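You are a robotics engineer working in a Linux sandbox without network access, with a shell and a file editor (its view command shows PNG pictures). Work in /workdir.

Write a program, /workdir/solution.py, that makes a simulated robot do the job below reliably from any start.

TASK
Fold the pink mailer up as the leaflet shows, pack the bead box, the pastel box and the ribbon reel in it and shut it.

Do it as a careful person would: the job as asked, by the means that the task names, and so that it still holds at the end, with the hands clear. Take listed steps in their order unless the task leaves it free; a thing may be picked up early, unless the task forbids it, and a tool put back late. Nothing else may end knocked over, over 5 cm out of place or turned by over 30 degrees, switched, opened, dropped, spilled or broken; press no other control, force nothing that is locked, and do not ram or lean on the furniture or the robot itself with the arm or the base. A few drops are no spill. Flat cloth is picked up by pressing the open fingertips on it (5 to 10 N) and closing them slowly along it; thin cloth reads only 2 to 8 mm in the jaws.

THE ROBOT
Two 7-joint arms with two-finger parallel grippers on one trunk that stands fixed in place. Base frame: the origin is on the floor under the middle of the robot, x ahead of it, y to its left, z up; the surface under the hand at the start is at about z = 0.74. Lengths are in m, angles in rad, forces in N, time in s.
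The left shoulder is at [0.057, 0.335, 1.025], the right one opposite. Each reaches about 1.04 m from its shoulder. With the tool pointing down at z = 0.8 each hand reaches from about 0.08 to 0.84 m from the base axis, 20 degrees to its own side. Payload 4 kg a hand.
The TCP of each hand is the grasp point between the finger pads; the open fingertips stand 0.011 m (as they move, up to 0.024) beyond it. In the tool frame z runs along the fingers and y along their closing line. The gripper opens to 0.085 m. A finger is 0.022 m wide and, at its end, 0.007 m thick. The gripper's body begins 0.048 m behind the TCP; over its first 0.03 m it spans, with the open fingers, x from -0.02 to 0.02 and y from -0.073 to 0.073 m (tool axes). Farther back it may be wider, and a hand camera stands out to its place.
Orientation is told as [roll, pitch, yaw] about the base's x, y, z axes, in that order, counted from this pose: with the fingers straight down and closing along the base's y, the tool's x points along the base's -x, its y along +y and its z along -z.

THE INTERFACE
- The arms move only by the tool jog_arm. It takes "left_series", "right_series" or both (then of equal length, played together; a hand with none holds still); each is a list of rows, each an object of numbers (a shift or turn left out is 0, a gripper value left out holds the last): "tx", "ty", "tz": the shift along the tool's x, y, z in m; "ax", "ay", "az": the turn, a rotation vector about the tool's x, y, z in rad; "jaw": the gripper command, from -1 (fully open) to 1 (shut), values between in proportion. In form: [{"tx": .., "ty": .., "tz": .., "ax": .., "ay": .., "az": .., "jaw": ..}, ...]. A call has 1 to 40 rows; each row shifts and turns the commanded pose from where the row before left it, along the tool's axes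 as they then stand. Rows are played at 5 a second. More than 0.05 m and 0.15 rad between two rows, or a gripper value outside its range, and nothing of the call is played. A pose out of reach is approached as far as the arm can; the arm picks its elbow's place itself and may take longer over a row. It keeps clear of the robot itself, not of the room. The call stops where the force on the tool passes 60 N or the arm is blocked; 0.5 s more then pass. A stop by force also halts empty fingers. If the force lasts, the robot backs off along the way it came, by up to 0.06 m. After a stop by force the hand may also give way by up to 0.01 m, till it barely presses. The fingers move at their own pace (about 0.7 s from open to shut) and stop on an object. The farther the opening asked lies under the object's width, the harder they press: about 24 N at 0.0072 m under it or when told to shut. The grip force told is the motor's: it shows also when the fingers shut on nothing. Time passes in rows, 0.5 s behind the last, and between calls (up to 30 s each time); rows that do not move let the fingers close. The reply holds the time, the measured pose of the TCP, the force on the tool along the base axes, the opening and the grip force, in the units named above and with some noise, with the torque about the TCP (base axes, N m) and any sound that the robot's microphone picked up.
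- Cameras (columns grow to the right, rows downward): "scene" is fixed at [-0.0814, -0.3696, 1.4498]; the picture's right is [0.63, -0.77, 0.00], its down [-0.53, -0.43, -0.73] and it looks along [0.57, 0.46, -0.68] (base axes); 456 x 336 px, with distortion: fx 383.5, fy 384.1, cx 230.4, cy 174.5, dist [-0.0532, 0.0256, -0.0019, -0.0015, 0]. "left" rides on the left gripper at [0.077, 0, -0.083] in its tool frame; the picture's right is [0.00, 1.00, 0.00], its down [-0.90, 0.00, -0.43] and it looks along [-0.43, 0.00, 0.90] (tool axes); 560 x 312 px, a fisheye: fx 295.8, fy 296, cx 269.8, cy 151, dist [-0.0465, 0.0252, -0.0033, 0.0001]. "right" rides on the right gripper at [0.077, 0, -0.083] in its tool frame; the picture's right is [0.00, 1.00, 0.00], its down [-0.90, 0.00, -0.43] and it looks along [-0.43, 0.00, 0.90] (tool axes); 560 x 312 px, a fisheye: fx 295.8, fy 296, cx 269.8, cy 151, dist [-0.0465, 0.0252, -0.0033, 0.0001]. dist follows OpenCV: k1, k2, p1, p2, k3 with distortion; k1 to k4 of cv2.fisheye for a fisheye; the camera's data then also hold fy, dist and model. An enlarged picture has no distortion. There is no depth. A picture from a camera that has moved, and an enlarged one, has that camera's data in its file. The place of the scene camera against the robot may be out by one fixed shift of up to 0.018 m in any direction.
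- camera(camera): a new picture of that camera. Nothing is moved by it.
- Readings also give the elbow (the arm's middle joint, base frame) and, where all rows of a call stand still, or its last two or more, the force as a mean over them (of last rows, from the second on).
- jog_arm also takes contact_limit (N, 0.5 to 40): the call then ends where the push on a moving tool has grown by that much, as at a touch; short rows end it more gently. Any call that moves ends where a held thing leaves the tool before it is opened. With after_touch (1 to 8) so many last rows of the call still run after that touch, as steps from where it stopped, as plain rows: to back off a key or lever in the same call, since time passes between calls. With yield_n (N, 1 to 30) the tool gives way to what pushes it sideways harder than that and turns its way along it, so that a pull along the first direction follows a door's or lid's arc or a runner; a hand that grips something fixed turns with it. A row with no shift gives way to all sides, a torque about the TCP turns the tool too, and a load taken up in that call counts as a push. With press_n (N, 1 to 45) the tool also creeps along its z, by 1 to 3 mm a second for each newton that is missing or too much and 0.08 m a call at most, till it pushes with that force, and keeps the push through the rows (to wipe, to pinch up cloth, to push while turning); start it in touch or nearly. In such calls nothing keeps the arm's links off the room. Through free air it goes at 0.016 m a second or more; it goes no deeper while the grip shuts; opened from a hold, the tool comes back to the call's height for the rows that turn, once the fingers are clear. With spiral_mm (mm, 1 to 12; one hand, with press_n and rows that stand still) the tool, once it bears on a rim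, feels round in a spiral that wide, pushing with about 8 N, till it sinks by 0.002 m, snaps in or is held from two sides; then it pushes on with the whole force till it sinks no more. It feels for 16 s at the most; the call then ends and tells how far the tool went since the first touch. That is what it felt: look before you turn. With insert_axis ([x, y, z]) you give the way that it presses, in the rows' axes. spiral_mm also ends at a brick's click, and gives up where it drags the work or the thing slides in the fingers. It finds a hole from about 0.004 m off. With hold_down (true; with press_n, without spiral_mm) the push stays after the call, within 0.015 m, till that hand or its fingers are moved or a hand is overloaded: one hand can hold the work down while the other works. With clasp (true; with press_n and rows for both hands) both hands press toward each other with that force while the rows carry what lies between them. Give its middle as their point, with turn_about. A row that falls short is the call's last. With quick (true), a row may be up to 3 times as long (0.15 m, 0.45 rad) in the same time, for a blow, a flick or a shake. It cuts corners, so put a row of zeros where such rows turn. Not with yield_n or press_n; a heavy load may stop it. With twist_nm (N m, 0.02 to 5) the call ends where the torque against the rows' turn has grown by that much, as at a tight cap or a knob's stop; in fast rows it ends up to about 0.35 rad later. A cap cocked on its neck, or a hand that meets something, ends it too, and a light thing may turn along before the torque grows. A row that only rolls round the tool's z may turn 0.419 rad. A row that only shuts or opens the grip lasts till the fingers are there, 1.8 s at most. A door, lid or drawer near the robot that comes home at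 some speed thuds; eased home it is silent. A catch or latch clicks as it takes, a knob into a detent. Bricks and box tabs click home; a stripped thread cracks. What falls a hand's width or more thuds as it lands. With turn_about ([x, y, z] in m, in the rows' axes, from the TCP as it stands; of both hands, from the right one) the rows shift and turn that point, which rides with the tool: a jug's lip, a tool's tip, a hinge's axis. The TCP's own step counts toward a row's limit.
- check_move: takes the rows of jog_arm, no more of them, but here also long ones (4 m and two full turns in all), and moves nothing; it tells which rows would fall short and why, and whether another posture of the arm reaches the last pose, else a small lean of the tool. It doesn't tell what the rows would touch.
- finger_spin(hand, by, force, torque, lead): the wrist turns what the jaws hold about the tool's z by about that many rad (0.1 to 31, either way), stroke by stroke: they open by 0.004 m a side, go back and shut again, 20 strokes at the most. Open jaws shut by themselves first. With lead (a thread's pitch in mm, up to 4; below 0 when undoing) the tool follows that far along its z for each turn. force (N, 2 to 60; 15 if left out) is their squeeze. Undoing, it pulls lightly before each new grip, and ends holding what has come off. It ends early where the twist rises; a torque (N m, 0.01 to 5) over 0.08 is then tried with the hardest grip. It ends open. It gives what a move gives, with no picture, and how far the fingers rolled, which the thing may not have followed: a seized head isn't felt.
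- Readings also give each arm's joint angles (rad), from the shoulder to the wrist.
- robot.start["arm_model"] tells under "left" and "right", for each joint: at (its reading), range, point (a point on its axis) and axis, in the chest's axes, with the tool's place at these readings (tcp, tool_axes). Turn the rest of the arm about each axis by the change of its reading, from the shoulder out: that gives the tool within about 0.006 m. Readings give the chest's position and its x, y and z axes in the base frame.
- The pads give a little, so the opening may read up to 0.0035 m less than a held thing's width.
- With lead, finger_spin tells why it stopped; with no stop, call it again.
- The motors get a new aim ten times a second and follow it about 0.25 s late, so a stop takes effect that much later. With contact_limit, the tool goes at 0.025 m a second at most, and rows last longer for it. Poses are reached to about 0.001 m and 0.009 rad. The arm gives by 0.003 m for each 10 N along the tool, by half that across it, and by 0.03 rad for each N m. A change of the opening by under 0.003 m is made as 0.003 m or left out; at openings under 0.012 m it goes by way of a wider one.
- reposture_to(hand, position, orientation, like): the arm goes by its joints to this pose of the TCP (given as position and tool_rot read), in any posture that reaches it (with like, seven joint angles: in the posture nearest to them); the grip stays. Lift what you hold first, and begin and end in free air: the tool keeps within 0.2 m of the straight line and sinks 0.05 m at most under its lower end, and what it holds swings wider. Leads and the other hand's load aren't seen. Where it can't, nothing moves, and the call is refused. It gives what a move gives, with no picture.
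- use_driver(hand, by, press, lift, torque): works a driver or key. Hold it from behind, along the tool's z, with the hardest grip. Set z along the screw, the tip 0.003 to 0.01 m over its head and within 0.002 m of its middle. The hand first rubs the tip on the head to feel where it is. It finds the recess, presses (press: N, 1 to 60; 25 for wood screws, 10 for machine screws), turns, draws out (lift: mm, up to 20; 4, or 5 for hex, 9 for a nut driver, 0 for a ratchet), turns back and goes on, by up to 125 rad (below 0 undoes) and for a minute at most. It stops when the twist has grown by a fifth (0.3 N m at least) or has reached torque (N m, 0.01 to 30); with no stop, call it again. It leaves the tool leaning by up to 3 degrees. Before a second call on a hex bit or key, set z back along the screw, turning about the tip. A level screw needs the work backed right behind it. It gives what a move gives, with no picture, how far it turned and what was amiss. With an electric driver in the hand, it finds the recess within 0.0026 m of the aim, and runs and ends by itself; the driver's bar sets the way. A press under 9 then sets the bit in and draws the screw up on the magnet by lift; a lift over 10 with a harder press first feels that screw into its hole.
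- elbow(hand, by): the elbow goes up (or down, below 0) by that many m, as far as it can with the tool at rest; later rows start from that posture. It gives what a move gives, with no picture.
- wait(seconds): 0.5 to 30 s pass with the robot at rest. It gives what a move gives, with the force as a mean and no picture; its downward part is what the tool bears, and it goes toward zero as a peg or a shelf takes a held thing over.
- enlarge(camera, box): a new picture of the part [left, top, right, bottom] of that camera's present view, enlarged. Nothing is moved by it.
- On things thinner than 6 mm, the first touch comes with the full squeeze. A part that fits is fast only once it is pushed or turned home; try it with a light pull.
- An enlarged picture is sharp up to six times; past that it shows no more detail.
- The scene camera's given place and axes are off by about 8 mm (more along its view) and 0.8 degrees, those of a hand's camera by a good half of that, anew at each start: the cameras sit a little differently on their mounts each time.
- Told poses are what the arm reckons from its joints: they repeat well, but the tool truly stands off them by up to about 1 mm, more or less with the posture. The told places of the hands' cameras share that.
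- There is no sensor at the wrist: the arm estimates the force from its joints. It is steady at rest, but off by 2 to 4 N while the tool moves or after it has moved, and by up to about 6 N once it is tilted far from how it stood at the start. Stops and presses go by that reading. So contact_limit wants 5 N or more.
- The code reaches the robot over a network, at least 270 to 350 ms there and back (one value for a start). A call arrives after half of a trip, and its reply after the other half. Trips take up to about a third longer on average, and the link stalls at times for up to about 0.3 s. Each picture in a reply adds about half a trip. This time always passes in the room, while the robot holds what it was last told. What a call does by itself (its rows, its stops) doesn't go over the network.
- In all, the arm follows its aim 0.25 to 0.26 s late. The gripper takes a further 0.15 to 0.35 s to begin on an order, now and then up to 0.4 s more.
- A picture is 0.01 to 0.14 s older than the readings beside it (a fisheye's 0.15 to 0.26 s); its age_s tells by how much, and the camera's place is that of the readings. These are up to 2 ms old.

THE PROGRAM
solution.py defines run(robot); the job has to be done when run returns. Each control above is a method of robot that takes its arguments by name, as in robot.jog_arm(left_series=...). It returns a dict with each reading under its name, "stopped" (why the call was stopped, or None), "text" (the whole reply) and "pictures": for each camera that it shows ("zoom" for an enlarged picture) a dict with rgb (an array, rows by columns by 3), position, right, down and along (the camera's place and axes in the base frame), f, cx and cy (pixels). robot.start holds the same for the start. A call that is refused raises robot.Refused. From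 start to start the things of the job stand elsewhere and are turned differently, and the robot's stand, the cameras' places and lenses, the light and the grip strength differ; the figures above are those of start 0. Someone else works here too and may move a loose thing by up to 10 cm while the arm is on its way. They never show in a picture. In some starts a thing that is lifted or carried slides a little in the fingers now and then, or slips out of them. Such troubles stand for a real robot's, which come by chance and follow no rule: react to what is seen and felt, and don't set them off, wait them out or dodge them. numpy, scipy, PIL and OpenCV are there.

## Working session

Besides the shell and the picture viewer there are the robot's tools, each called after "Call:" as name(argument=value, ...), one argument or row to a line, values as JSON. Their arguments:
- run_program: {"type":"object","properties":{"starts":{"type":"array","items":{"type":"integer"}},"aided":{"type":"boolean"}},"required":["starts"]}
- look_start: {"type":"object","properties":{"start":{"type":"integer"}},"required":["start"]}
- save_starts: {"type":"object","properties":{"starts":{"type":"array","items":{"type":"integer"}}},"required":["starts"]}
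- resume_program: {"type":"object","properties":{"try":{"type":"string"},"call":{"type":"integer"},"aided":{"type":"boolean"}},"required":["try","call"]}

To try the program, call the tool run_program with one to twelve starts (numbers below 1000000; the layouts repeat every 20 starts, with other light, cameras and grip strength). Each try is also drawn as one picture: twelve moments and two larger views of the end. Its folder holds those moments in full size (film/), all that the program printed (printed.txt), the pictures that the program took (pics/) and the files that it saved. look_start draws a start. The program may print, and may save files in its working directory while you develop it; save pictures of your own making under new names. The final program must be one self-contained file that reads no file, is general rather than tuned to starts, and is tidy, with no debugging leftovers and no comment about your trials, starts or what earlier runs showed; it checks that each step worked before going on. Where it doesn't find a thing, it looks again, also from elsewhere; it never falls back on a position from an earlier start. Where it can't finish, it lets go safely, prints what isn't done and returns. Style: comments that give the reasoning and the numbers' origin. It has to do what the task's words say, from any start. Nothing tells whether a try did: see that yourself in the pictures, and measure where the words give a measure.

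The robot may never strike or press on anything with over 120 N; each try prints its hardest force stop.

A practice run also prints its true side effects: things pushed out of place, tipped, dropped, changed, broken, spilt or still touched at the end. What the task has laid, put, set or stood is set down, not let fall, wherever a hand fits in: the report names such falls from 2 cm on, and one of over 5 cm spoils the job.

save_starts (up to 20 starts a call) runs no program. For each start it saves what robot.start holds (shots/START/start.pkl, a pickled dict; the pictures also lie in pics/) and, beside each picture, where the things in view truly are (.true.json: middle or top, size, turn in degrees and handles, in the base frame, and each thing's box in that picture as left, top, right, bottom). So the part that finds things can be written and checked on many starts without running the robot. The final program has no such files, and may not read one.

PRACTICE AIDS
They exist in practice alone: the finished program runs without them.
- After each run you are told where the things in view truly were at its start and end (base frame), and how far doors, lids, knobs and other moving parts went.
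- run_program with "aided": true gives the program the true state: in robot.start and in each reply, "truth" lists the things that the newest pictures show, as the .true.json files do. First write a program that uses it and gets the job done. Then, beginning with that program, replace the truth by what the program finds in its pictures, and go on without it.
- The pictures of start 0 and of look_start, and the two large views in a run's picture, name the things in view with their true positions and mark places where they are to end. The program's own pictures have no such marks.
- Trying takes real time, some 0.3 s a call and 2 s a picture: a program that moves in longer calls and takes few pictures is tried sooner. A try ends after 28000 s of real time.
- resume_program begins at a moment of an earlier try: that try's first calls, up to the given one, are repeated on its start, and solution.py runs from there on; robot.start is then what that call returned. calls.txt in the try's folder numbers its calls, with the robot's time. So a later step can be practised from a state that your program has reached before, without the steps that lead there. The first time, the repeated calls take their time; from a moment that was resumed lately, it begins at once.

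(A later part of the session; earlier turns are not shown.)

Call:
run_program(
  starts=[466,321,332,334,426,445,351,335,333,338,320,337],
  aided=true,
)

```text
start 466: the program ran to its end; ended at 489 s after 211 calls; force stops 0; side effects: none; picture: runs/058_start466/film.png
truly, at the start (base frame, m): pink mailer middle [0.312, -0.087, 0.741], turned -97.0 degrees; bead box middle [0.577, -0.339, 0.749], turned -51.0 degrees; pink mailer inside top [0.316, -0.087, 0.743], turned -97.0 degrees; pastel box middle [0.614, 0.185, 0.748], turned 133.0 degrees; ribbon reel middle [0.435, -0.324, 0.749], turned -86.0 degrees; owl wing middle [0.488, -0.615, 0.745], turned -76.0 degrees; pink mailer left lid wing middle [0.504, -0.005, 0.741], turned to 0.0 degrees (shut 90.0, open 0.0); pink mailer right lid wing middle [0.477, -0.214, 0.741], turned to 0.0 degrees (shut 90.0, open 0.0); pink mailer left back ear middle [0.415, 0.017, 0.741], turned to 0.0 degrees (shut 90.0, open 0.0); pink mailer right back ear middle [0.386, -0.213, 0.741], turned to 0.0 degrees (shut 90.0, open 0.0); pink mailer right inner wall middle [0.287, -0.279, 0.741], turned to 0.0 degrees (shut 90.0, open 0.0); mailer leaflet middle [0.776, -0.094, 0.873], turned -88.0 degrees; pink mailer lid middle [0.49, -0.109, 0.741], turned to -0.0 degrees (shut 90.0, open 0.0); owl beak middle [0.596, -0.631, 0.745], turned -55.0 degrees; pink mailer tuck flap middle [0.574, -0.12, 0.741], turned to -0.0 degrees (shut 90.0, open 0.0); pink mailer right wall top middle [0.292, -0.245, 0.741], turned to 0.0 degrees (shut 90.0, open 0.0)
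truly, at the end (base frame, m): pink mailer middle [0.462, -0.011, 0.741], turned -91.0 degrees; bead box middle [0.577, -0.339, 0.749], turned -51.0 degrees; pink mailer inside top [0.466, -0.011, 0.743], turned -91.0 degrees; pastel box middle [0.616, 0.193, 0.748], turned 133.0 degrees; ribbon reel middle [0.435, -0.324, 0.749], turned -86.0 degrees; pink mailer right lid wing middle [0.52, -0.117, 0.863], turned to 0.8 degrees (shut 90.0, open 0.0); pink mailer left lid wing middle [0.524, 0.093, 0.863], turned to 0.0 degrees (shut 90.0, open 0.0); pink mailer right wall top middle [0.46, -0.101, 0.804], turned to 92.7 degrees (shut 90.0, open 0.0); pink mailer left wall top middle [0.463, 0.079, 0.804], turned to 93.0 degrees (shut 90.0, open 0.0); pink mailer right outer wall middle [0.46, -0.104, 0.773], turned to 89.6 degrees (shut 90.0, open 0.0); pink mailer left outer wall middle [0.463, 0.083, 0.773], turned to 89.6 degrees (shut 90.0, open 0.0); pink mailer left front ear middle [0.43, 0.08, 0.772], turned to 89.5 degrees (shut 90.0, open 0.0); pink mailer right inner wall middle [0.46, -0.097, 0.773], turned to 86.6 degrees (shut 90.0, open 0.0); pink mailer left inner wall middle [0.463, 0.076, 0.773], turned to 86.4 degrees (shut 90.0, open 0.0); pink mailer left back ear middle [0.496, 0.079, 0.772], turned to 89.5 degrees (shut 90.0, open 0.0); pink mailer tuck flap middle [0.523, -0.012, 0.947], turned to 1.0 degrees (shut 90.0, open 0.0)
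truly, parts that move: pink mailer left lid wing turns from 90 (shut) to 0 (open) degrees: 0 at the start, 0 to 0 on the way, 0 at the end; pink mailer right lid wing turns from 90 (shut) to 0 (open) degrees: 0 at the start, 0 to 1 on the way, 0.8 at the end; pink mailer left back ear turns from 90 (shut) to 0 (open) degrees: 0 at the start, -47.6 to 157.3 on the way, 89.5 at the end; pink mailer right back ear turns from 90 (shut) to 0 (open) degrees: 0 at the start, -47.6 to 159.6 on the way, 89.5 at the end; pink mailer right inner wall turns from 90 (shut) to 0 (open) degrees: 0 at the start, 0 to 109.9 on the way, 86.6 at the end; pink mailer lid turns from 90 (shut) to 0 (open) degrees: -0 at the start, -0.1 to 9.7 on the way, 0.1 at the end; pink mailer tuck flap turns from 90 (shut) to 0 (open) degrees: -0 at the start, -0 to 1.3 on the way, 1 at the end; pink mailer right wall top turns from 90 (shut) to 0 (open) degrees: 0 at the start, 0 to 99.2 on the way, 92.7 at the end

start 321: the program ran to its end; ended at 575 s after 250 calls; force stops 0; side effects: none; picture: runs/058_start321/film.png
truly, at the start (base frame, m): pink mailer middle [0.341, 0.018, 0.741], turned -92.0 degrees; bead box middle [0.488, -0.244, 0.749], turned -156.0 degrees; pink mailer inside top [0.345, 0.018, 0.743], turned -92.0 degrees; pastel box middle [0.445, 0.274, 0.748], turned -97.0 degrees; ribbon reel middle [0.58, -0.181, 0.749], turned 131.0 degrees; pink mailer left lid wing middle [0.524, 0.118, 0.741], turned to 0.0 degrees (shut 90.0, open 0.0); pink mailer left back ear middle [0.434, 0.132, 0.741], turned to 0.0 degrees (shut 90.0, open 0.0); pink mailer lid middle [0.521, 0.013, 0.741], turned to -0.0 degrees (shut 90.0, open 0.0); pink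 mailer left wall top middle [0.346, 0.178, 0.741], turned to 0.0 degrees (shut 90.0, open 0.0); pink mailer left outer wall middle [0.345, 0.143, 0.741], turned to -0.0 degrees (shut 90.0, open 0.0); pink mailer back wall middle [0.432, 0.015, 0.741], turned to -0.0 degrees (shut 90.0, open 0.0); pink mailer left inner wall middle [0.347, 0.212, 0.741], turned to 0.0 degrees (shut 90.0, open 0.0); pink mailer tuck flap middle [0.606, 0.011, 0.741], turned to -0.0 degrees (shut 90.0, open 0.0); pink mailer right lid wing middle [0.519, -0.092, 0.741], turned to 0.0 degrees (shut 90.0, open 0.0); pink mailer right back ear middle [0.427, -0.101, 0.741], turned to 0.0 degrees (shut 90.0, open 0.0); pink mailer right inner wall middle [0.336, -0.176, 0.741], turned to 0.0 degrees (shut 90.0, open 0.0)
truly, at the end (base frame, m): pink mailer middle [0.457, 0.008, 0.741], turned -91.0 degrees; bead box middle [0.524, -0.268, 0.749], turned -126.0 degrees; pink mailer inside top [0.461, 0.008, 0.743], turned -91.0 degrees; pastel box middle [0.445, 0.34, 0.748], turned -68.0 degrees; ribbon reel middle [0.58, -0.181, 0.749], turned 131.0 degrees; pink mailer right lid wing middle [0.515, -0.098, 0.863], turned to 1.1 degrees (shut 90.0, open 0.0); pink mailer left lid wing middle [0.519, 0.112, 0.863], turned to 0.0 degrees (shut 90.0, open 0.0); pink mailer left wall top middle [0.458, 0.098, 0.804], turned to 92.5 degrees (shut 90.0, open 0.0); pink mailer right wall top middle [0.455, -0.082, 0.804], turned to 92.1 degrees (shut 90.0, open 0.0); pink mailer left outer wall middle [0.458, 0.102, 0.773], turned to 89.6 degrees (shut 90.0, open 0.0); pink mailer left front ear middle [0.425, 0.099, 0.772], turned to 89.5 degrees (shut 90.0, open 0.0); pink mailer right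 outer wall middle [0.455, -0.085, 0.773], turned to 89.6 degrees (shut 90.0, open 0.0); pink mailer right front ear middle [0.422, -0.081, 0.772], turned to 89.5 degrees (shut 90.0, open 0.0); pink mailer left inner wall middle [0.458, 0.094, 0.773], turned to 86.8 degrees (shut 90.0, open 0.0); pink mailer right inner wall middle [0.455, -0.078, 0.773], turned to 87.2 degrees (shut 90.0, open 0.0); pink mailer left back ear middle [0.491, 0.098, 0.772], turned to 89.5 degrees (shut 90.0, open 0.0)
truly, parts that move: pink mailer left lid wing turns from 90 (shut) to 0 (open) degrees: 0 at the start, 0 to 0 on the way, 0 at the end; pink mailer left back ear turns from 90 (shut) to 0 (open) degrees: 0 at the start, -53.7 to 158.5 on the way, 89.5 at the end; pink mailer lid turns from 90 (shut) to 0 (open) degrees: -0 at the start, -1.6 to 9.7 on the way, 0.2 at the end; pink mailer left wall top turns from 90 (shut) to 0 (open) degrees: 0 at the start, 0 to 99.7 on the way, 92.5 at the end; pink mailer left outer wall turns from 90 (shut) to 0 (open) degrees: -0 at the start, -0 to 90.4 on the way, 89.6 at the end; pink mailer back wall turns from 90 (shut) to 0 (open) degrees: -0 at the start, -0 to 154.9 on the way, 89.2 at the end; pink mailer left inner wall turns from 90 (shut) to 0 (open) degrees: 0 at the start, 0 to 109.8 on the way, 86.8 at the end; pink mailer tuck flap turns from 90 (shut) to 0 (open) degrees: -0 at the start, -0 to 1 on the way, 0.8 at the end

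start 332: the program ran to its end; ended at 463 s after 188 calls; force stops 0; side effects: none; picture: runs/058_start332/film.png
truly, at the start (base frame, m): pink mailer middle [0.457, -0.172, 0.741], turned -80.0 degrees; bead box middle [0.599, -0.382, 0.749], turned 111.0 degrees; pink mailer inside top [0.461, -0.171, 0.743], turned -80.0 degrees; pastel box middle [0.595, 0.198, 0.748], turned -72.0 degrees; ribbon reel middle [0.381, -0.402, 0.749], turned 52.0 degrees; pink mailer left wall top middle [0.43, -0.014, 0.741], turned to 0.0 degrees (shut 90.0, open 0.0); pink mailer left front ear middle [0.349, -0.072, 0.741], turned to -0.0 degrees (shut 90.0, open 0.0); pink mailer left inner wall middle [0.424, 0.02, 0.741], turned to 0.0 degrees (shut 90.0, open 0.0); pink mailer left outer wall middle [0.436, -0.048, 0.741], turned to -0.0 degrees (shut 90.0, open 0.0); pink mailer left back ear middle [0.525, -0.042, 0.741], turned to 0.0 degrees (shut 90.0, open 0.0); pink mailer front wall middle [0.368, -0.187, 0.741], turned to 0.0 degrees (shut 90.0, open 0.0); pink mailer right inner wall middle [0.49, -0.363, 0.741], turned to 0.0 degrees (shut 90.0, open 0.0); pink mailer back wall middle [0.546, -0.156, 0.741], turned to -0.0 degrees (shut 90.0, open 0.0); pink mailer right wall top middle [0.484, -0.329, 0.741], turned to 0.0 degrees (shut 90.0, open 0.0); pink mailer right front ear middle [0.389, -0.301, 0.741], turned to -0.0 degrees (shut 90.0, open 0.0); pink mailer left lid wing middle [0.616, -0.037, 0.741], turned to 0.0 degrees (shut 90.0, open 0.0)
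truly, at the end (base frame, m): pink mailer middle [0.482, -0.023, 0.741], turned -91.0 degrees; bead box middle [0.599, -0.382, 0.749], turned 111.0 degrees; pink mailer inside top [0.486, -0.023, 0.743], turned -91.0 degrees; pastel box middle [0.595, 0.198, 0.748], turned -72.0 degrees; ribbon reel middle [0.381, -0.402, 0.749], turned 52.0 degrees; pink mailer right lid wing middle [0.54, -0.129, 0.863], turned to 1.3 degrees (shut 90.0, open 0.0); pink mailer left lid wing middle [0.543, 0.081, 0.863], turned to 0.0 degrees (shut 90.0, open 0.0); pink mailer left wall top middle [0.483, 0.067, 0.804], turned to 92.9 degrees (shut 90.0, open 0.0); pink mailer right wall top middle [0.48, -0.113, 0.804], turned to 91.1 degrees (shut 90.0, open 0.0); pink mailer left outer wall middle [0.483, 0.07, 0.773], turned to 89.6 degrees (shut 90.0, open 0.0); pink mailer right outer wall middle [0.48, -0.117, 0.773], turned to 89.6 degrees (shut 90.0, open 0.0); pink mailer left front ear middle [0.45, 0.067, 0.772], turned to 89.5 degrees (shut 90.0, open 0.0); pink mailer left inner wall middle [0.483, 0.063, 0.773], turned to 86.5 degrees (shut 90.0, open 0.0); pink mailer right inner wall middle [0.48, -0.11, 0.773], turned to 88.2 degrees (shut 90.0, open 0.0); pink mailer left back ear middle [0.516, 0.066, 0.772], turned to 89.5 degrees (shut 90.0, open 0.0); pink mailer tuck flap middle [0.542, -0.024, 0.947], turned to 0.9 degrees (shut 90.0, open 0.0)
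truly, parts that move: pink mailer left wall top turns from 90 (shut) to 0 (open) degrees: 0 at the start, 0 to 99.7 on the way, 92.9 at the end; pink mailer left front ear turns from 90 (shut) to 0 (open) degrees: -0 at the start, -8 to 165 on the way, 89.5 at the end; pink mailer left inner wall turns from 90 (shut) to 0 (open) degrees: 0 at the start, 0 to 110.1 on the way, 86.5 at the end; pink mailer left outer wall turns from 90 (shut) to 0 (open) degrees: -0 at the start, -0 to 90.4 on the way, 89.6 at the end; pink mailer left back ear turns from 90 (shut) to 0 (open) degrees: 0 at the start, -45.8 to 157.9 on the way, 89.5 at the end; pink mailer front wall turns from 90 (shut) to 0 (open) degrees: 0 at the start, 0 to 138.7 on the way, 89.2 at the end; pink mailer right inner wall turns from 90 (shut) to 0 (open) degrees: 0 at the start, 0 to 109.7 on the way, 88.2 at the end; pink mailer back wall turns from 90 (shut) to 0 (open) degrees: -0 at the start, -0 to 152.8 on the way, 89.2 at the end

start 334: the program ran to its end; ended at 513 s after 219 calls; force stops 0; side effects: none; picture: runs/058_start334/film.png
truly, at the start (base frame, m): pink mailer middle [0.405, -0.157, 0.741], turned -76.0 degrees; bead box middle [0.663, -0.385, 0.749], turned -127.0 degrees; pink mailer inside top [0.409, -0.156, 0.743], turned -76.0 degrees; pastel box middle [0.498, 0.228, 0.748], turned 158.0 degrees; ribbon reel middle [0.369, -0.419, 0.749], turned -154.0 degrees; pink mailer left wall top middle [0.367, -0.002, 0.741], turned to 0.0 degrees (shut 90.0, open 0.0); pink mailer left outer wall middle [0.375, -0.036, 0.741], turned to -0.0 degrees (shut 90.0, open 0.0); pink mailer left inner wall middle [0.358, 0.031, 0.741], turned to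 0.0 degrees (shut 90.0, open 0.0); pink mailer left back ear middle [0.464, -0.023, 0.741], turned to 0.0 degrees (shut 90.0, open 0.0); pink mailer left front ear middle [0.29, -0.066, 0.741], turned to -0.0 degrees (shut 90.0, open 0.0); pink mailer back wall middle [0.493, -0.136, 0.741], turned to -0.0 degrees (shut 90.0, open 0.0); pink mailer front wall middle [0.317, -0.179, 0.741], turned to 0.0 degrees (shut 90.0, open 0.0); pink mailer left lid wing middle [0.555, -0.012, 0.741], turned to 0.0 degrees (shut 90.0, open 0.0); pink mailer lid middle [0.579, -0.115, 0.741], turned to -0.0 degrees (shut 90.0, open 0.0); pink mailer right inner wall middle [0.451, -0.346, 0.741], turned to 0.0 degrees (shut 90.0, open 0.0); pink mailer right outer wall middle [0.434, -0.279, 0.741], turned to -0.0 degrees (shut 90.0, open 0.0)
truly, at the end (base frame, m): pink mailer middle [0.453, -0.001, 0.741], turned -90.0 degrees; bead box middle [0.663, -0.385, 0.749], turned -127.0 degrees; pink mailer inside top [0.457, -0.001, 0.743], turned -90.0 degrees; pastel box middle [0.528, 0.283, 0.748], turned 129.0 degrees; ribbon reel middle [0.369, -0.419, 0.749], turned -154.0 degrees; pink mailer left lid wing middle [0.514, 0.104, 0.863], turned to 0.0 degrees (shut 90.0, open 0.0); pink mailer right lid wing middle [0.513, -0.107, 0.863], turned to 1.0 degrees (shut 90.0, open 0.0); pink mailer left wall top middle [0.454, 0.089, 0.804], turned to 92.9 degrees (shut 90.0, open 0.0); pink mailer right wall top middle [0.453, -0.091, 0.804], turned to 91.7 degrees (shut 90.0, open 0.0); pink mailer left outer wall middle [0.454, 0.092, 0.773], turned to 89.6 degrees (shut 90.0, open 0.0); pink mailer left front ear middle [0.42, 0.089, 0.772], turned to 89.5 degrees (shut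 90.0, open 0.0); pink mailer right outer wall middle [0.453, -0.095, 0.773], turned to 89.6 degrees (shut 90.0, open 0.0); pink mailer right front ear middle [0.42, -0.091, 0.772], turned to 89.5 degrees (shut 90.0, open 0.0); pink mailer left inner wall middle [0.454, 0.085, 0.773], turned to 86.5 degrees (shut 90.0, open 0.0); pink mailer right inner wall middle [0.453, -0.087, 0.773], turned to 87.7 degrees (shut 90.0, open 0.0); pink mailer left back ear middle [0.487, 0.089, 0.772], turned to 89.5 degrees (shut 90.0, open 0.0)
truly, parts that move: pink mailer left wall top turns from 90 (shut) to 0 (open) degrees: 0 at the start, 0 to 99.7 on the way, 92.9 at the end; pink mailer left outer wall turns from 90 (shut) to 0 (open) degrees: -0 at the start, -0 to 90.4 on the way, 89.6 at the end; pink mailer left inner wall turns from 90 (shut) to 0 (open) degrees: 0 at the start, 0 to 109.7 on the way, 86.5 at the end; pink mailer left back ear turns from 90 (shut) to 0 (open) degrees: 0 at the start, -48.3 to 159.1 on the way, 89.5 at the end; pink mailer left front ear turns from 90 (shut) to 0 (open) degrees: -0 at the start, -5.9 to 164.7 on the way, 89.5 at the end; pink mailer back wall turns from 90 (shut) to 0 (open) degrees: -0 at the start, -0 to 153.6 on the way, 89.2 at the end; pink mailer front wall turns from 90 (shut) to 0 (open) degrees: 0 at the start, 0 to 137.7 on the way, 89.2 at the end; pink mailer left lid wing turns from 90 (shut) to 0 (open) degrees: 0 at the start, 0 to 0.1 on the way, 0 at the end

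start 426: the program ran to its end; ended at 529 s after 228 calls; force stops 0; side effects: none; picture: runs/058_start426/film.png
truly, at the start (base frame, m): pink mailer middle [0.312, -0.087, 0.741], turned -97.0 degrees; bead box middle [0.577, -0.339, 0.749], turned -51.0 degrees; pink mailer inside top [0.316, -0.087, 0.743], turned -97.0 degrees; pastel box middle [0.614, 0.185, 0.748], turned 133.0 degrees; ribbon reel middle [0.435, -0.324, 0.749], turned -86.0 degrees; pink mailer left lid wing middle [0.504, -0.005, 0.741], turned to 0.0 degrees (shut 90.0, open 0.0); pink mailer right lid wing middle [0.477, -0.214, 0.741], turned to 0.0 degrees (shut 90.0, open 0.0); pink mailer left back ear middle [0.415, 0.017, 0.741], turned to 0.0 degrees (shut 90.0, open 0.0); pink mailer right back ear middle [0.386, -0.213, 0.741], turned to 0.0 degrees (shut 90.0, open 0.0); pink mailer left inner wall middle [0.337, 0.106, 0.741], turned to 0.0 degrees (shut 90.0, open 0.0); pink mailer left wall top middle [0.332, 0.072, 0.741], turned to 0.0 degrees (shut 90.0, open 0.0); pink mailer lid middle [0.49, -0.109, 0.741], turned to -0.0 degrees (shut 90.0, open 0.0); pink mailer left outer wall middle [0.328, 0.037, 0.741], turned to -0.0 degrees (shut 90.0, open 0.0); pink mailer tuck flap middle [0.574, -0.12, 0.741], turned to -0.0 degrees (shut 90.0, open 0.0); owl wing middle [0.488, -0.615, 0.745], turned -76.0 degrees; pink mailer back wall middle [0.402, -0.098, 0.741], turned to -0.0 degrees (shut 90.0, open 0.0)
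truly, at the end (base frame, m): pink mailer middle [0.453, -0.009, 0.741], turned -90.0 degrees; bead box middle [0.577, -0.339, 0.749], turned -51.0 degrees; pink mailer inside top [0.457, -0.009, 0.743], turned -90.0 degrees; pastel box middle [0.614, 0.198, 0.748], turned 103.0 degrees; ribbon reel middle [0.435, -0.324, 0.749], turned -86.0 degrees; pink mailer left lid wing middle [0.514, 0.097, 0.863], turned to 0.0 degrees (shut 90.0, open 0.0); pink mailer right lid wing middle [0.514, -0.114, 0.863], turned to 0.9 degrees (shut 90.0, open 0.0); pink mailer left wall top middle [0.453, 0.081, 0.804], turned to 92.8 degrees (shut 90.0, open 0.0); pink mailer right wall top middle [0.454, -0.099, 0.804], turned to 92.8 degrees (shut 90.0, open 0.0); pink mailer left outer wall middle [0.453, 0.085, 0.773], turned to 89.6 degrees (shut 90.0, open 0.0); pink mailer right outer wall middle [0.454, -0.103, 0.773], turned to 89.6 degrees (shut 90.0, open 0.0); pink mailer left front ear middle [0.42, 0.081, 0.772], turned to 89.5 degrees (shut 90.0, open 0.0); pink mailer right front ear middle [0.421, -0.099, 0.772], turned to 89.5 degrees (shut 90.0, open 0.0); pink mailer left inner wall middle [0.453, 0.077, 0.773], turned to 86.6 degrees (shut 90.0, open 0.0); pink mailer right inner wall middle [0.454, -0.095, 0.773], turned to 86.6 degrees (shut 90.0, open 0.0); pink mailer left back ear middle [0.486, 0.081, 0.772], turned to 89.5 degrees (shut 90.0, open 0.0)
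truly, parts that move: pink mailer left lid wing turns from 90 (shut) to 0 (open) degrees: 0 at the start, 0 to 0 on the way, 0 at the end; pink mailer right lid wing turns from 90 (shut) to 0 (open) degrees: 0 at the start, 0 to 1.2 on the way, 0.9 at the end; pink mailer left back ear turns from 90 (shut) to 0 (open) degrees: 0 at the start, -47.1 to 158.8 on the way, 89.5 at the end; pink mailer right back ear turns from 90 (shut) to 0 (open) degrees: 0 at the start, -47.1 to 158.5 on the way, 89.5 at the end; pink mailer left inner wall turns from 90 (shut) to 0 (open) degrees: 0 at the start, 0 to 109.9 on the way, 86.6 at the end; pink mailer left wall top turns from 90 (shut) to 0 (open) degrees: 0 at the start, 0 to 99.7 on the way, 92.8 at the end; pink mailer lid turns from 90 (shut) to 0 (open) degrees: -0 at the start, -0.1 to 9.9 on the way, 0.2 at the end; pink mailer left outer wall turns from 90 (shut) to 0 (open) degrees: -0 at the start, -0 to 90.4 on the way, 89.6 at the end

start 445: the program ran to its end; ended at 518 s after 226 calls; force stops 0; side effects: none; picture: runs/058_start445/film.png
truly, at the start (base frame, m): pink mailer middle [0.408, -0.083, 0.741], turned -93.0 degrees; bead box middle [0.591, -0.332, 0.749], turned -98.0 degrees; pink mailer inside top [0.412, -0.083, 0.743], turned -93.0 degrees; pastel box middle [0.553, 0.197, 0.748], turned -132.0 degrees; ribbon reel middle [0.49, -0.357, 0.749], turned 153.0 degrees; pink mailer left outer wall middle [0.415, 0.042, 0.741], turned to -0.0 degrees (shut 90.0, open 0.0); pink mailer left front ear middle [0.325, 0.039, 0.741], turned to -0.0 degrees (shut 90.0, open 0.0); pink mailer left wall top middle [0.417, 0.077, 0.741], turned to 0.0 degrees (shut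 90.0, open 0.0); pink mailer left inner wall middle [0.419, 0.111, 0.741], turned to 0.0 degrees (shut 90.0, open 0.0); pink mailer front wall middle [0.317, -0.077, 0.741], turned to 0.0 degrees (shut 90.0, open 0.0); pink mailer left back ear middle [0.503, 0.028, 0.741], turned to 0.0 degrees (shut 90.0, open 0.0); pink mailer back wall middle [0.498, -0.088, 0.741], turned to -0.0 degrees (shut 90.0, open 0.0); pink mailer left lid wing middle [0.594, 0.012, 0.741], turned to 0.0 degrees (shut 90.0, open 0.0); pink mailer right front ear middle [0.312, -0.193, 0.741], turned to -0.0 degrees (shut 90.0, open 0.0); owl wing middle [0.538, -0.615, 0.745], turned -76.0 degrees; pink mailer right outer wall middle [0.4, -0.207, 0.741], turned to -0.0 degrees (shut 90.0, open 0.0)
truly, at the end (base frame, m): pink mailer middle [0.454, -0.009, 0.741], turned -89.0 degrees; bead box middle [0.591, -0.332, 0.749], turned -98.0 degrees; pink mailer inside top [0.458, -0.009, 0.743], turned -89.0 degrees; pastel box middle [0.569, 0.212, 0.748], turned -162.0 degrees; ribbon reel middle [0.49, -0.357, 0.749], turned 153.0 degrees; pink mailer left lid wing middle [0.513, 0.097, 0.863], turned to 0.0 degrees (shut 90.0, open 0.0); pink mailer right lid wing middle [0.516, -0.113, 0.863], turned to 1.3 degrees (shut 90.0, open 0.0); pink mailer left wall top middle [0.453, 0.082, 0.804], turned to 92.9 degrees (shut 90.0, open 0.0); pink mailer right wall top middle [0.456, -0.099, 0.805], turned to 89.2 degrees (shut 90.0, open 0.0); pink mailer left outer wall middle [0.453, 0.085, 0.773], turned to 89.6 degrees (shut 90.0, open 0.0); pink mailer right outer wall middle [0.456, -0.102, 0.773], turned to 89.6 degrees (shut 90.0, open 0.0); pink mailer right front ear middle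 [0.422, -0.099, 0.772], turned to 89.5 degrees (shut 90.0, open 0.0); pink mailer left front ear middle [0.42, 0.081, 0.772], turned to 89.5 degrees (shut 90.0, open 0.0); pink mailer left inner wall middle [0.453, 0.078, 0.773], turned to 86.4 degrees (shut 90.0, open 0.0); pink mailer right inner wall middle [0.456, -0.095, 0.774], turned to 90.2 degrees (shut 90.0, open 0.0); pink mailer left back ear middle [0.486, 0.082, 0.772], turned to 89.5 degrees (shut 90.0, open 0.0)
truly, parts that move: pink mailer left outer wall turns from 90 (shut) to 0 (open) degrees: -0 at the start, -0 to 90.4 on the way, 89.6 at the end; pink mailer left front ear turns from 90 (shut) to 0 (open) degrees: -0 at the start, -8.5 to 162.9 on the way, 89.5 at the end; pink mailer left wall top turns from 90 (shut) to 0 (open) degrees: 0 at the start, 0 to 99.8 on the way, 92.9 at the end; pink mailer left inner wall turns from 90 (shut) to 0 (open) degrees: 0 at the start, 0 to 109.5 on the way, 86.4 at the end; pink mailer front wall turns from 90 (shut) to 0 (open) degrees: 0 at the start, 0 to 139 on the way, 89.2 at the end; pink mailer left back ear turns from 90 (shut) to 0 (open) degrees: 0 at the start, -43.2 to 158.7 on the way, 89.5 at the end; pink mailer back wall turns from 90 (shut) to 0 (open) degrees: -0 at the start, -0 to 152.2 on the way, 89.2 at the end; pink mailer left lid wing turns from 90 (shut) to 0 (open) degrees: 0 at the start, 0 to 0 on the way, 0 at the end

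start 351: the program crashed; ended at 776 s after 330 calls; force stops 0; side effects: none; picture: runs/058_start351/film.png
truly, at the start (base frame, m): pink mailer middle [0.406, 0.041, 0.741], turned -82.0 degrees; bead box middle [0.427, -0.313, 0.749], turned 42.0 degrees; pink mailer inside top [0.41, 0.041, 0.743], turned -82.0 degrees; pastel box middle [0.556, 0.334, 0.748], turned -3.0 degrees; ribbon reel middle [0.589, -0.267, 0.749], turned 51.0 degrees; pink mailer left back ear middle [0.479, 0.168, 0.741], turned to 0.0 degrees (shut 90.0, open 0.0); pink mailer right inner wall middle [0.431, -0.152, 0.741], turned to 0.0 degrees (shut 90.0, open 0.0); pink mailer left lid wing middle [0.57, 0.169, 0.741], turned to 0.0 degrees (shut 90.0, open 0.0); pink mailer right wall top middle [0.427, -0.118, 0.741], turned to 0.0 degrees (shut 90.0, open 0.0); pink mailer left inner wall middle [0.38, 0.233, 0.741], turned to 0.0 degrees (shut 90.0, open 0.0); pink mailer left wall top middle [0.385, 0.199, 0.741], turned to 0.0 degrees (shut 90.0, open 0.0); pink mailer left outer wall middle [0.389, 0.165, 0.741], turned to -0.0 degrees (shut 90.0, open 0.0); pink mailer right outer wall middle [0.422, -0.083, 0.741], turned to -0.0 degrees (shut 90.0, open 0.0); pink mailer right front ear middle [0.332, -0.086, 0.741], turned to -0.0 degrees (shut 90.0, open 0.0); pink mailer right back ear middle [0.509, -0.063, 0.741], turned to 0.0 degrees (shut 90.0, open 0.0); pink mailer back wall middle [0.495, 0.053, 0.741], turned to -0.0 degrees (shut 90.0, open 0.0)
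truly, at the end (base frame, m): pink mailer middle [0.449, 0.001, 0.741], turned -89.0 degrees; bead box middle [0.427, -0.313, 0.749], turned 42.0 degrees; pink mailer inside top [0.453, 0.001, 0.743], turned -89.0 degrees; pastel box middle [0.556, 0.334, 0.748], turned -3.0 degrees; ribbon reel middle [0.589, -0.267, 0.749], turned 51.0 degrees; pink mailer tuck flap middle [0.504, 0.002, 0.947], turned to 0.8 degrees (shut 90.0, open 0.0); pink mailer right lid wing middle [0.507, -0.103, 0.863], turned to 0.5 degrees (shut 90.0, open 0.0); pink mailer right wall top middle [0.45, -0.089, 0.804], turned to 91.2 degrees (shut 90.0, open 0.0); pink mailer right outer wall middle [0.45, -0.092, 0.773], turned to 89.6 degrees (shut 90.0, open 0.0); pink mailer right front ear middle [0.416, -0.089, 0.773], turned to 89.5 degrees (shut 90.0, open 0.0); pink mailer right inner wall middle [0.45, -0.085, 0.773], turned to 88.2 degrees (shut 90.0, open 0.0); pink mailer lid middle [0.506, 0.002, 0.862], turned to 0.5 degrees (shut 90.0, open 0.0); pink mailer left lid wing middle [0.505, 0.107, 0.863], turned to 0.8 degrees (shut 90.0, open 0.0); pink mailer front wall middle [0.389, 0.001, 0.773], turned to 87.8 degrees (shut 90.0, open 0.0); pink mailer back wall middle [0.508, 0.002, 0.773], turned to 90.6 degrees (shut 90.0, open 0.0); pink mailer left back ear middle [0.481, 0.096, 0.771], turned to 81.0 degrees (shut 90.0, open 0.0)
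truly, parts that move: pink mailer left back ear turns from 90 (shut) to 0 (open) degrees: 0 at the start, -44 to 158.5 on the way, 81 at the end; pink mailer right inner wall turns from 90 (shut) to 0 (open) degrees: 0 at the start, -0.1 to 109.9 on the way, 88.2 at the end; pink mailer left lid wing turns from 90 (shut) to 0 (open) degrees: 0 at the start, 0 to 1.4 on the way, 0.8 at the end; pink mailer right wall top turns from 90 (shut) to 0 (open) degrees: 0 at the start, 0 to 98.8 on the way, 91.2 at the end; pink mailer left inner wall turns from 90 (shut) to 0 (open) degrees: 0 at the start, 0 to 1.2 on the way, 0.8 at the end; pink mailer left wall top turns from 90 (shut) to 0 (open) degrees: 0 at the start, 0 to 1.2 on the way, 0.5 at the end; pink mailer left outer wall turns from 90 (shut) to 0 (open) degrees: -0 at the start, -0.5 to 14.6 on the way, 0.5 at the end; pink mailer right outer wall turns from 90 (shut) to 0 (open) degrees: -0 at the start, -0.5 to 90.4 on the way, 89.6 at the end
Trouble with the right side wall: forced.
Traceback (most recent call last):
  File "solution.py", line 1945, in run
    j.stage(*st)
    ~~~~~~~^^^^^
  File "solution.py", line 1797, in stage
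    raise Trouble("there is no getting on with " + what)
<run_path>.Trouble: there is no getting on with the right side wall

start 335: the program ran to its end; ended at 536 s after 221 calls; force stops 0; side effects: none; picture: runs/058_start335/film.png
truly, at the start (base frame, m): pink mailer middle [0.326, -0.025, 0.741], turned -97.0 degrees; bead box middle [0.565, -0.234, 0.749], turned -108.0 degrees; pink mailer inside top [0.33, -0.025, 0.743], turned -97.0 degrees; pastel box middle [0.485, 0.323, 0.748], turned -178.0 degrees; ribbon reel middle [0.354, -0.315, 0.749], turned -51.0 degrees; pink mailer left back ear middle [0.429, 0.079, 0.741], turned to 0.0 degrees (shut 90.0, open 0.0); pink mailer left lid wing middle [0.518, 0.057, 0.741], turned to 0.0 degrees (shut 90.0, open 0.0); pink mailer left outer wall middle [0.342, 0.099, 0.741], turned to -0.0 degrees (shut 90.0, open 0.0); pink mailer left wall top middle [0.346, 0.134, 0.741], turned to 0.0 degrees (shut 90.0, open 0.0); pink mailer left inner wall middle [0.35, 0.168, 0.741], turned to 0.0 degrees (shut 90.0, open 0.0); pink mailer back wall middle [0.416, -0.036, 0.741], turned to -0.0 degrees (shut 90.0, open 0.0); pink mailer lid middle [0.504, -0.047, 0.741], turned to -0.0 degrees (shut 90.0, open 0.0); pink mailer right lid wing middle [0.492, -0.152, 0.741], turned to 0.0 degrees (shut 90.0, open 0.0); pink mailer right back ear middle [0.4, -0.151, 0.741], turned to 0.0 degrees (shut 90.0, open 0.0); pink mailer left front ear middle [0.252, 0.102, 0.741], turned to -0.0 degrees (shut 90.0, open 0.0); pink mailer tuck flap middle [0.589, -0.058, 0.741], turned to -0.0 degrees (shut 90.0, open 0.0)
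truly, at the end (base frame, m): pink mailer middle [0.461, -0.003, 0.741], turned -91.0 degrees; bead box middle [0.565, -0.234, 0.749], turned -108.0 degrees; pink mailer inside top [0.465, -0.003, 0.743], turned -91.0 degrees; pastel box middle [0.485, 0.323, 0.748], turned -178.0 degrees; ribbon reel middle [0.354, -0.315, 0.749], turned -51.0 degrees; pink mailer right lid wing middle [0.52, -0.109, 0.863], turned to 1.2 degrees (shut 90.0, open 0.0); pink mailer left lid wing middle [0.523, 0.102, 0.863], turned to 0.0 degrees (shut 90.0, open 0.0); pink mailer left wall top middle [0.462, 0.087, 0.804], turned to 93.0 degrees (shut 90.0, open 0.0); pink mailer right wall top middle [0.46, -0.093, 0.804], turned to 92.7 degrees (shut 90.0, open 0.0); pink mailer left outer wall middle [0.462, 0.09, 0.773], turned to 89.6 degrees (shut 90.0, open 0.0); pink mailer left front ear middle [0.429, 0.087, 0.772], turned to 89.5 degrees (shut 90.0, open 0.0); pink mailer right outer wall middle [0.46, -0.097, 0.773], turned to 89.6 degrees (shut 90.0, open 0.0); pink mailer left inner wall middle [0.462, 0.083, 0.773], turned to 86.3 degrees (shut 90.0, open 0.0); pink mailer right inner wall middle [0.46, -0.089, 0.773], turned to 86.7 degrees (shut 90.0, open 0.0); pink mailer left back ear middle [0.495, 0.087, 0.772], turned to 89.5 degrees (shut 90.0, open 0.0); pink mailer tuck flap middle [0.522, -0.004, 0.947], turned to 0.9 degrees (shut 90.0, open 0.0)
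truly, parts that move: pink mailer left back ear turns from 90 (shut) to 0 (open) degrees: 0 at the start, -46.4 to 157.6 on the way, 89.5 at the end; pink mailer left lid wing turns from 90 (shut) to 0 (open) degrees: 0 at the start, 0 to 0 on the way, 0 at the end; pink mailer left outer wall turns from 90 (shut) to 0 (open) degrees: -0 at the start, -0 to 90.4 on the way, 89.6 at the end; pink mailer left wall top turns from 90 (shut) to 0 (open) degrees: 0 at the start, 0 to 99.6 on the way, 93 at the end; pink mailer left inner wall turns from 90 (shut) to 0 (open) degrees: 0 at the start, 0 to 107 on the way, 86.3 at the end; pink mailer back wall turns from 90 (shut) to 0 (open) degrees: -0 at the start, -0 to 153 on the way, 89.3 at the end; pink mailer lid turns from 90 (shut) to 0 (open) degrees: -0 at the start, -0.1 to 9.8 on the way, 0.4 at the end; pink mailer right lid wing turns from 90 (shut) to 0 (open) degrees: 0 at the start, 0 to 1.6 on the way, 1.2 at the end
Trouble with the right side wall: forced.
Trouble with the left side wall: forced.

start 333: the program crashed; ended at 764 s after 327 calls; force stops 0; side effects: none; picture: runs/058_start333/film.png
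truly, at the start (base frame, m): pink mailer middle [0.444, 0.067, 0.741], turned -69.0 degrees; bead box middle [0.329, -0.151, 0.749], turned -99.0 degrees; pink mailer inside top [0.448, 0.068, 0.743], turned -69.0 degrees; pastel box middle [0.459, 0.401, 0.748], turned -64.0 degrees; ribbon reel middle [0.422, -0.186, 0.749], turned 74.0 degrees; pink mailer right inner wall middle [0.515, -0.114, 0.741], turned to 0.0 degrees (shut 90.0, open 0.0); pink mailer right wall top middle [0.503, -0.082, 0.741], turned to 0.0 degrees (shut 90.0, open 0.0); pink mailer left back ear middle [0.485, 0.208, 0.741], turned to 0.0 degrees (shut 90.0, open 0.0); pink mailer left lid wing middle [0.573, 0.231, 0.741], turned to 0.0 degrees (shut 90.0, open 0.0); pink mailer right outer wall middle [0.49, -0.049, 0.741], turned to -0.0 degrees (shut 90.0, open 0.0); pink mailer left outer wall middle [0.398, 0.183, 0.741], turned to -0.0 degrees (shut 90.0, open 0.0); pink mailer right front ear middle [0.404, -0.074, 0.741], turned to -0.0 degrees (shut 90.0, open 0.0); pink mailer left wall top middle [0.386, 0.216, 0.741], turned to 0.0 degrees (shut 90.0, open 0.0); pink mailer left inner wall middle [0.373, 0.248, 0.741], turned to 0.0 degrees (shut 90.0, open 0.0); pink mailer back wall middle [0.528, 0.1, 0.741], turned to -0.0 degrees (shut 90.0, open 0.0); pink mailer lid middle [0.611, 0.133, 0.741], turned to -0.0 degrees (shut 90.0, open 0.0)
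truly, at the end (base frame, m): pink mailer middle [0.458, 0.005, 0.741], turned -89.0 degrees; bead box middle [0.337, -0.269, 0.749], turned -129.0 degrees; pink mailer inside top [0.462, 0.005, 0.743], turned -89.0 degrees; pastel box middle [0.459, 0.401, 0.748], turned -64.0 degrees; ribbon reel middle [0.518, -0.273, 0.749], turned 74.0 degrees; pink mailer tuck flap middle [0.513, 0.006, 0.947], turned to 0.8 degrees (shut 90.0, open 0.0); pink mailer right lid wing middle [0.517, -0.1, 0.863], turned to 0.6 degrees (shut 90.0, open 0.0); pink mailer right wall top middle [0.459, -0.086, 0.804], turned to 92.9 degrees (shut 90.0, open 0.0); pink mailer right front ear middle [0.426, -0.086, 0.773], turned to 89.5 degrees (shut 90.0, open 0.0); pink mailer right outer wall middle [0.46, -0.089, 0.773], turned to 89.6 degrees (shut 90.0, open 0.0); pink mailer right inner wall middle [0.459, -0.082, 0.773], turned to 86.4 degrees (shut 90.0, open 0.0); pink mailer lid middle [0.515, 0.006, 0.862], turned to 0.4 degrees (shut 90.0, open 0.0); pink mailer left lid wing middle [0.513, 0.111, 0.863], turned to 0.0 degrees (shut 90.0, open 0.0); pink mailer front wall middle [0.397, 0.003, 0.773], turned to 87.7 degrees (shut 90.0, open 0.0); pink mailer back wall middle [0.516, 0.006, 0.773], turned to 90.6 degrees (shut 90.0, open 0.0); pink mailer left back ear middle [0.489, 0.099, 0.771], turned to 81.1 degrees (shut 90.0, open 0.0)
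truly, parts that move: pink mailer right inner wall turns from 90 (shut) to 0 (open) degrees: 0 at the start, 0 to 109.2 on the way, 86.4 at the end; pink mailer right wall top turns from 90 (shut) to 0 (open) degrees: 0 at the start, 0 to 99.1 on the way, 92.9 at the end; pink mailer left back ear turns from 90 (shut) to 0 (open) degrees: 0 at the start, -48.8 to 158.9 on the way, 81.1 at the end; pink mailer left lid wing turns from 90 (shut) to 0 (open) degrees: 0 at the start, 0 to 0 on the way, 0 at the end; pink mailer right outer wall turns from 90 (shut) to 0 (open) degrees: -0 at the start, -0.1 to 90.4 on the way, 89.6 at the end; pink mailer left outer wall turns from 90 (shut) to 0 (open) degrees: -0 at the start, -0 to 14.7 on the way, 0.4 at the end; pink mailer right front ear turns from 90 (shut) to 0 (open) degrees: -0 at the start, -7.5 to 163.3 on the way, 89.5 at the end; pink mailer left wall top turns from 90 (shut) to 0 (open) degrees: 0 at the start, 0 to 0.5 on the way, 0.3 at the end
Trouble with the right side wall: forced.
Traceback (most recent call last):
  File "solution.py", line 1945, in run
    j.stage(*st)
    ~~~~~~~^^^^^
  File "solution.py", line 1797, in stage
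    raise Trouble("there is no getting on with " + what)
<run_path>.Trouble: there is no getting on with the right side wall

start 338: the program ran to its end; ended at 530 s after 214 calls; force stops 0; side effects: none; picture: runs/058_start338/film.png
truly, at the start (base frame, m): pink mailer middle [0.485, 0.052, 0.741], turned -63.0 degrees; bead box middle [0.585, -0.259, 0.749], turned 125.0 degrees; pink mailer inside top [0.489, 0.054, 0.743], turned -63.0 degrees; pastel box middle [0.711, 0.324, 0.748], turned -129.0 degrees; ribbon reel middle [0.721, -0.139, 0.749], turned -65.0 degrees; pink mailer right inner wall middle [0.574, -0.12, 0.741], turned to 0.0 degrees (shut 90.0, open 0.0); pink mailer right front ear middle [0.459, -0.092, 0.741], turned to -0.0 degrees (shut 90.0, open 0.0); pink mailer right wall top middle [0.559, -0.09, 0.741], turned to 0.0 degrees (shut 90.0, open 0.0); pink mailer right outer wall middle [0.543, -0.059, 0.741], turned to -0.0 degrees (shut 90.0, open 0.0); pink mailer left back ear middle [0.511, 0.197, 0.741], turned to 0.0 degrees (shut 90.0, open 0.0); pink mailer left inner wall middle [0.396, 0.225, 0.741], turned to 0.0 degrees (shut 90.0, open 0.0); pink mailer left wall top middle [0.412, 0.194, 0.741], turned to 0.0 degrees (shut 90.0, open 0.0); pink mailer left outer wall middle [0.428, 0.163, 0.741], turned to -0.0 degrees (shut 90.0, open 0.0); pink mailer left lid wing middle [0.597, 0.229, 0.741], turned to 0.0 degrees (shut 90.0, open 0.0); pink mailer right back ear middle [0.618, -0.01, 0.741], turned to 0.0 degrees (shut 90.0, open 0.0); pink mailer front wall middle [0.405, 0.011, 0.741], turned to 0.0 degrees (shut 90.0, open 0.0)
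truly, at the end (base frame, m): pink mailer middle [0.475, -0.002, 0.741], turned -92.0 degrees; bead box middle [0.585, -0.259, 0.749], turned 125.0 degrees; pink mailer inside top [0.479, -0.002, 0.743], turned -92.0 degrees; pastel box middle [0.711, 0.324, 0.748], turned -129.0 degrees; ribbon reel middle [0.721, -0.139, 0.749], turned -65.0 degrees; pink mailer right lid wing middle [0.532, -0.109, 0.863], turned to 0.9 degrees (shut 90.0, open 0.0); pink mailer left lid wing middle [0.539, 0.102, 0.863], turned to 0.2 degrees (shut 90.0, open 0.0); pink mailer right wall top middle [0.472, -0.092, 0.804], turned to 92.6 degrees (shut 90.0, open 0.0); pink mailer left wall top middle [0.478, 0.089, 0.804], turned to 92.8 degrees (shut 90.0, open 0.0); pink mailer right outer wall middle [0.472, -0.095, 0.773], turned to 89.6 degrees (shut 90.0, open 0.0); pink mailer left front ear middle [0.445, 0.09, 0.772], turned to 89.5 degrees (shut 90.0, open 0.0); pink mailer left outer wall middle [0.479, 0.092, 0.773], turned to 89.6 degrees (shut 90.0, open 0.0); pink mailer right front ear middle [0.439, -0.091, 0.772], turned to 89.5 degrees (shut 90.0, open 0.0); pink mailer right inner wall middle [0.473, -0.088, 0.773], turned to 86.8 degrees (shut 90.0, open 0.0); pink mailer left inner wall middle [0.478, 0.085, 0.773], turned to 86.5 degrees (shut 90.0, open 0.0); pink mailer left back ear middle [0.512, 0.087, 0.772], turned to 89.5 degrees (shut 90.0, open 0.0)
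truly, parts that move: pink mailer right inner wall turns from 90 (shut) to 0 (open) degrees: 0 at the start, 0 to 110.1 on the way, 86.8 at the end; pink mailer right front ear turns from 90 (shut) to 0 (open) degrees: -0 at the start, -4.7 to 163 on the way, 89.5 at the end; pink mailer right wall top turns from 90 (shut) to 0 (open) degrees: 0 at the start, 0 to 99.3 on the way, 92.6 at the end; pink mailer right outer wall turns from 90 (shut) to 0 (open) degrees: -0 at the start, -0.1 to 90.4 on the way, 89.6 at the end; pink mailer left back ear turns from 90 (shut) to 0 (open) degrees: 0 at the start, -48.3 to 154.5 on the way, 89.5 at the end; pink mailer left inner wall turns from 90 (shut) to 0 (open) degrees: 0 at the start, 0 to 109.6 on the way, 86.5 at the end; pink mailer left wall top turns from 90 (shut) to 0 (open) degrees: 0 at the start, 0 to 99.6 on the way, 92.8 at the end; pink mailer left outer wall turns from 90 (shut) to 0 (open) degrees: -0 at the start, -0 to 90.4 on the way, 89.6 at the end
Trouble with the right side wall: forced.
Trouble with the left side wall: forced.

start 320: the program crashed; ended at 764 s after 335 calls; force stops 0; side effects: none; picture: runs/058_start320/film.png
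truly, at the start (base frame, m): pink mailer middle [0.395, 0.078, 0.741], turned -73.0 degrees; bead box middle [0.291, -0.147, 0.749], turned -56.0 degrees; pink mailer inside top [0.399, 0.08, 0.743], turned -73.0 degrees; pastel box middle [0.413, 0.37, 0.748], turned -97.0 degrees; ribbon reel middle [0.409, -0.231, 0.749], turned 136.0 degrees; pink mailer left back ear middle [0.445, 0.216, 0.741], turned to 0.0 degrees (shut 90.0, open 0.0); pink mailer left lid wing middle [0.535, 0.232, 0.741], turned to 0.0 degrees (shut 90.0, open 0.0); pink mailer right inner wall middle [0.453, -0.107, 0.741], turned to 0.0 degrees (shut 90.0, open 0.0); pink mailer right wall top middle [0.442, -0.074, 0.741], turned to 0.0 degrees (shut 90.0, open 0.0); pink mailer left outer wall middle [0.358, 0.198, 0.741], turned to -0.0 degrees (shut 90.0, open 0.0); pink mailer left wall top middle [0.347, 0.231, 0.741], turned to 0.0 degrees (shut 90.0, open 0.0); pink mailer lid middle [0.566, 0.132, 0.741], turned to -0.0 degrees (shut 90.0, open 0.0); pink mailer back wall middle [0.481, 0.105, 0.741], turned to -0.0 degrees (shut 90.0, open 0.0); pink mailer left inner wall middle [0.337, 0.264, 0.741], turned to 0.0 degrees (shut 90.0, open 0.0); pink mailer right outer wall middle [0.432, -0.041, 0.741], turned to -0.0 degrees (shut 90.0, open 0.0); pink mailer tuck flap middle [0.647, 0.157, 0.741], turned to -0.0 degrees (shut 90.0, open 0.0)
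truly, at the end (base frame, m): pink mailer middle [0.461, 0.001, 0.741], turned -89.0 degrees; bead box middle [0.337, -0.28, 0.749], turned -26.0 degrees; pink mailer inside top [0.465, 0.001, 0.743], turned -89.0 degrees; pastel box middle [0.413, 0.37, 0.748], turned -97.0 degrees; ribbon reel middle [0.417, -0.316, 0.749], turned 136.0 degrees; pink mailer tuck flap middle [0.515, 0.002, 0.947], turned to 0.8 degrees (shut 90.0, open 0.0); pink mailer right lid wing middle [0.519, -0.103, 0.863], turned to 0.8 degrees (shut 90.0, open 0.0); pink mailer right wall top middle [0.463, -0.089, 0.804], turned to 91.5 degrees (shut 90.0, open 0.0); pink mailer right outer wall middle [0.463, -0.093, 0.773], turned to 89.6 degrees (shut 90.0, open 0.0); pink mailer right inner wall middle [0.463, -0.086, 0.773], turned to 87.9 degrees (shut 90.0, open 0.0); pink mailer lid middle [0.518, 0.002, 0.862], turned to 0.8 degrees (shut 90.0, open 0.0); pink mailer left lid wing middle [0.515, 0.107, 0.863], turned to 0.0 degrees (shut 90.0, open 0.0); pink mailer front wall middle [0.401, 0.0, 0.773], turned to 87.8 degrees (shut 90.0, open 0.0); pink mailer back wall middle [0.519, 0.002, 0.773], turned to 90.7 degrees (shut 90.0, open 0.0); pink mailer left back ear middle [0.492, 0.096, 0.771], turned to 79.8 degrees (shut 90.0, open 0.0); pink mailer left front ear middle [0.425, 0.093, 0.773], turned to 84.1 degrees (shut 90.0, open 0.0)
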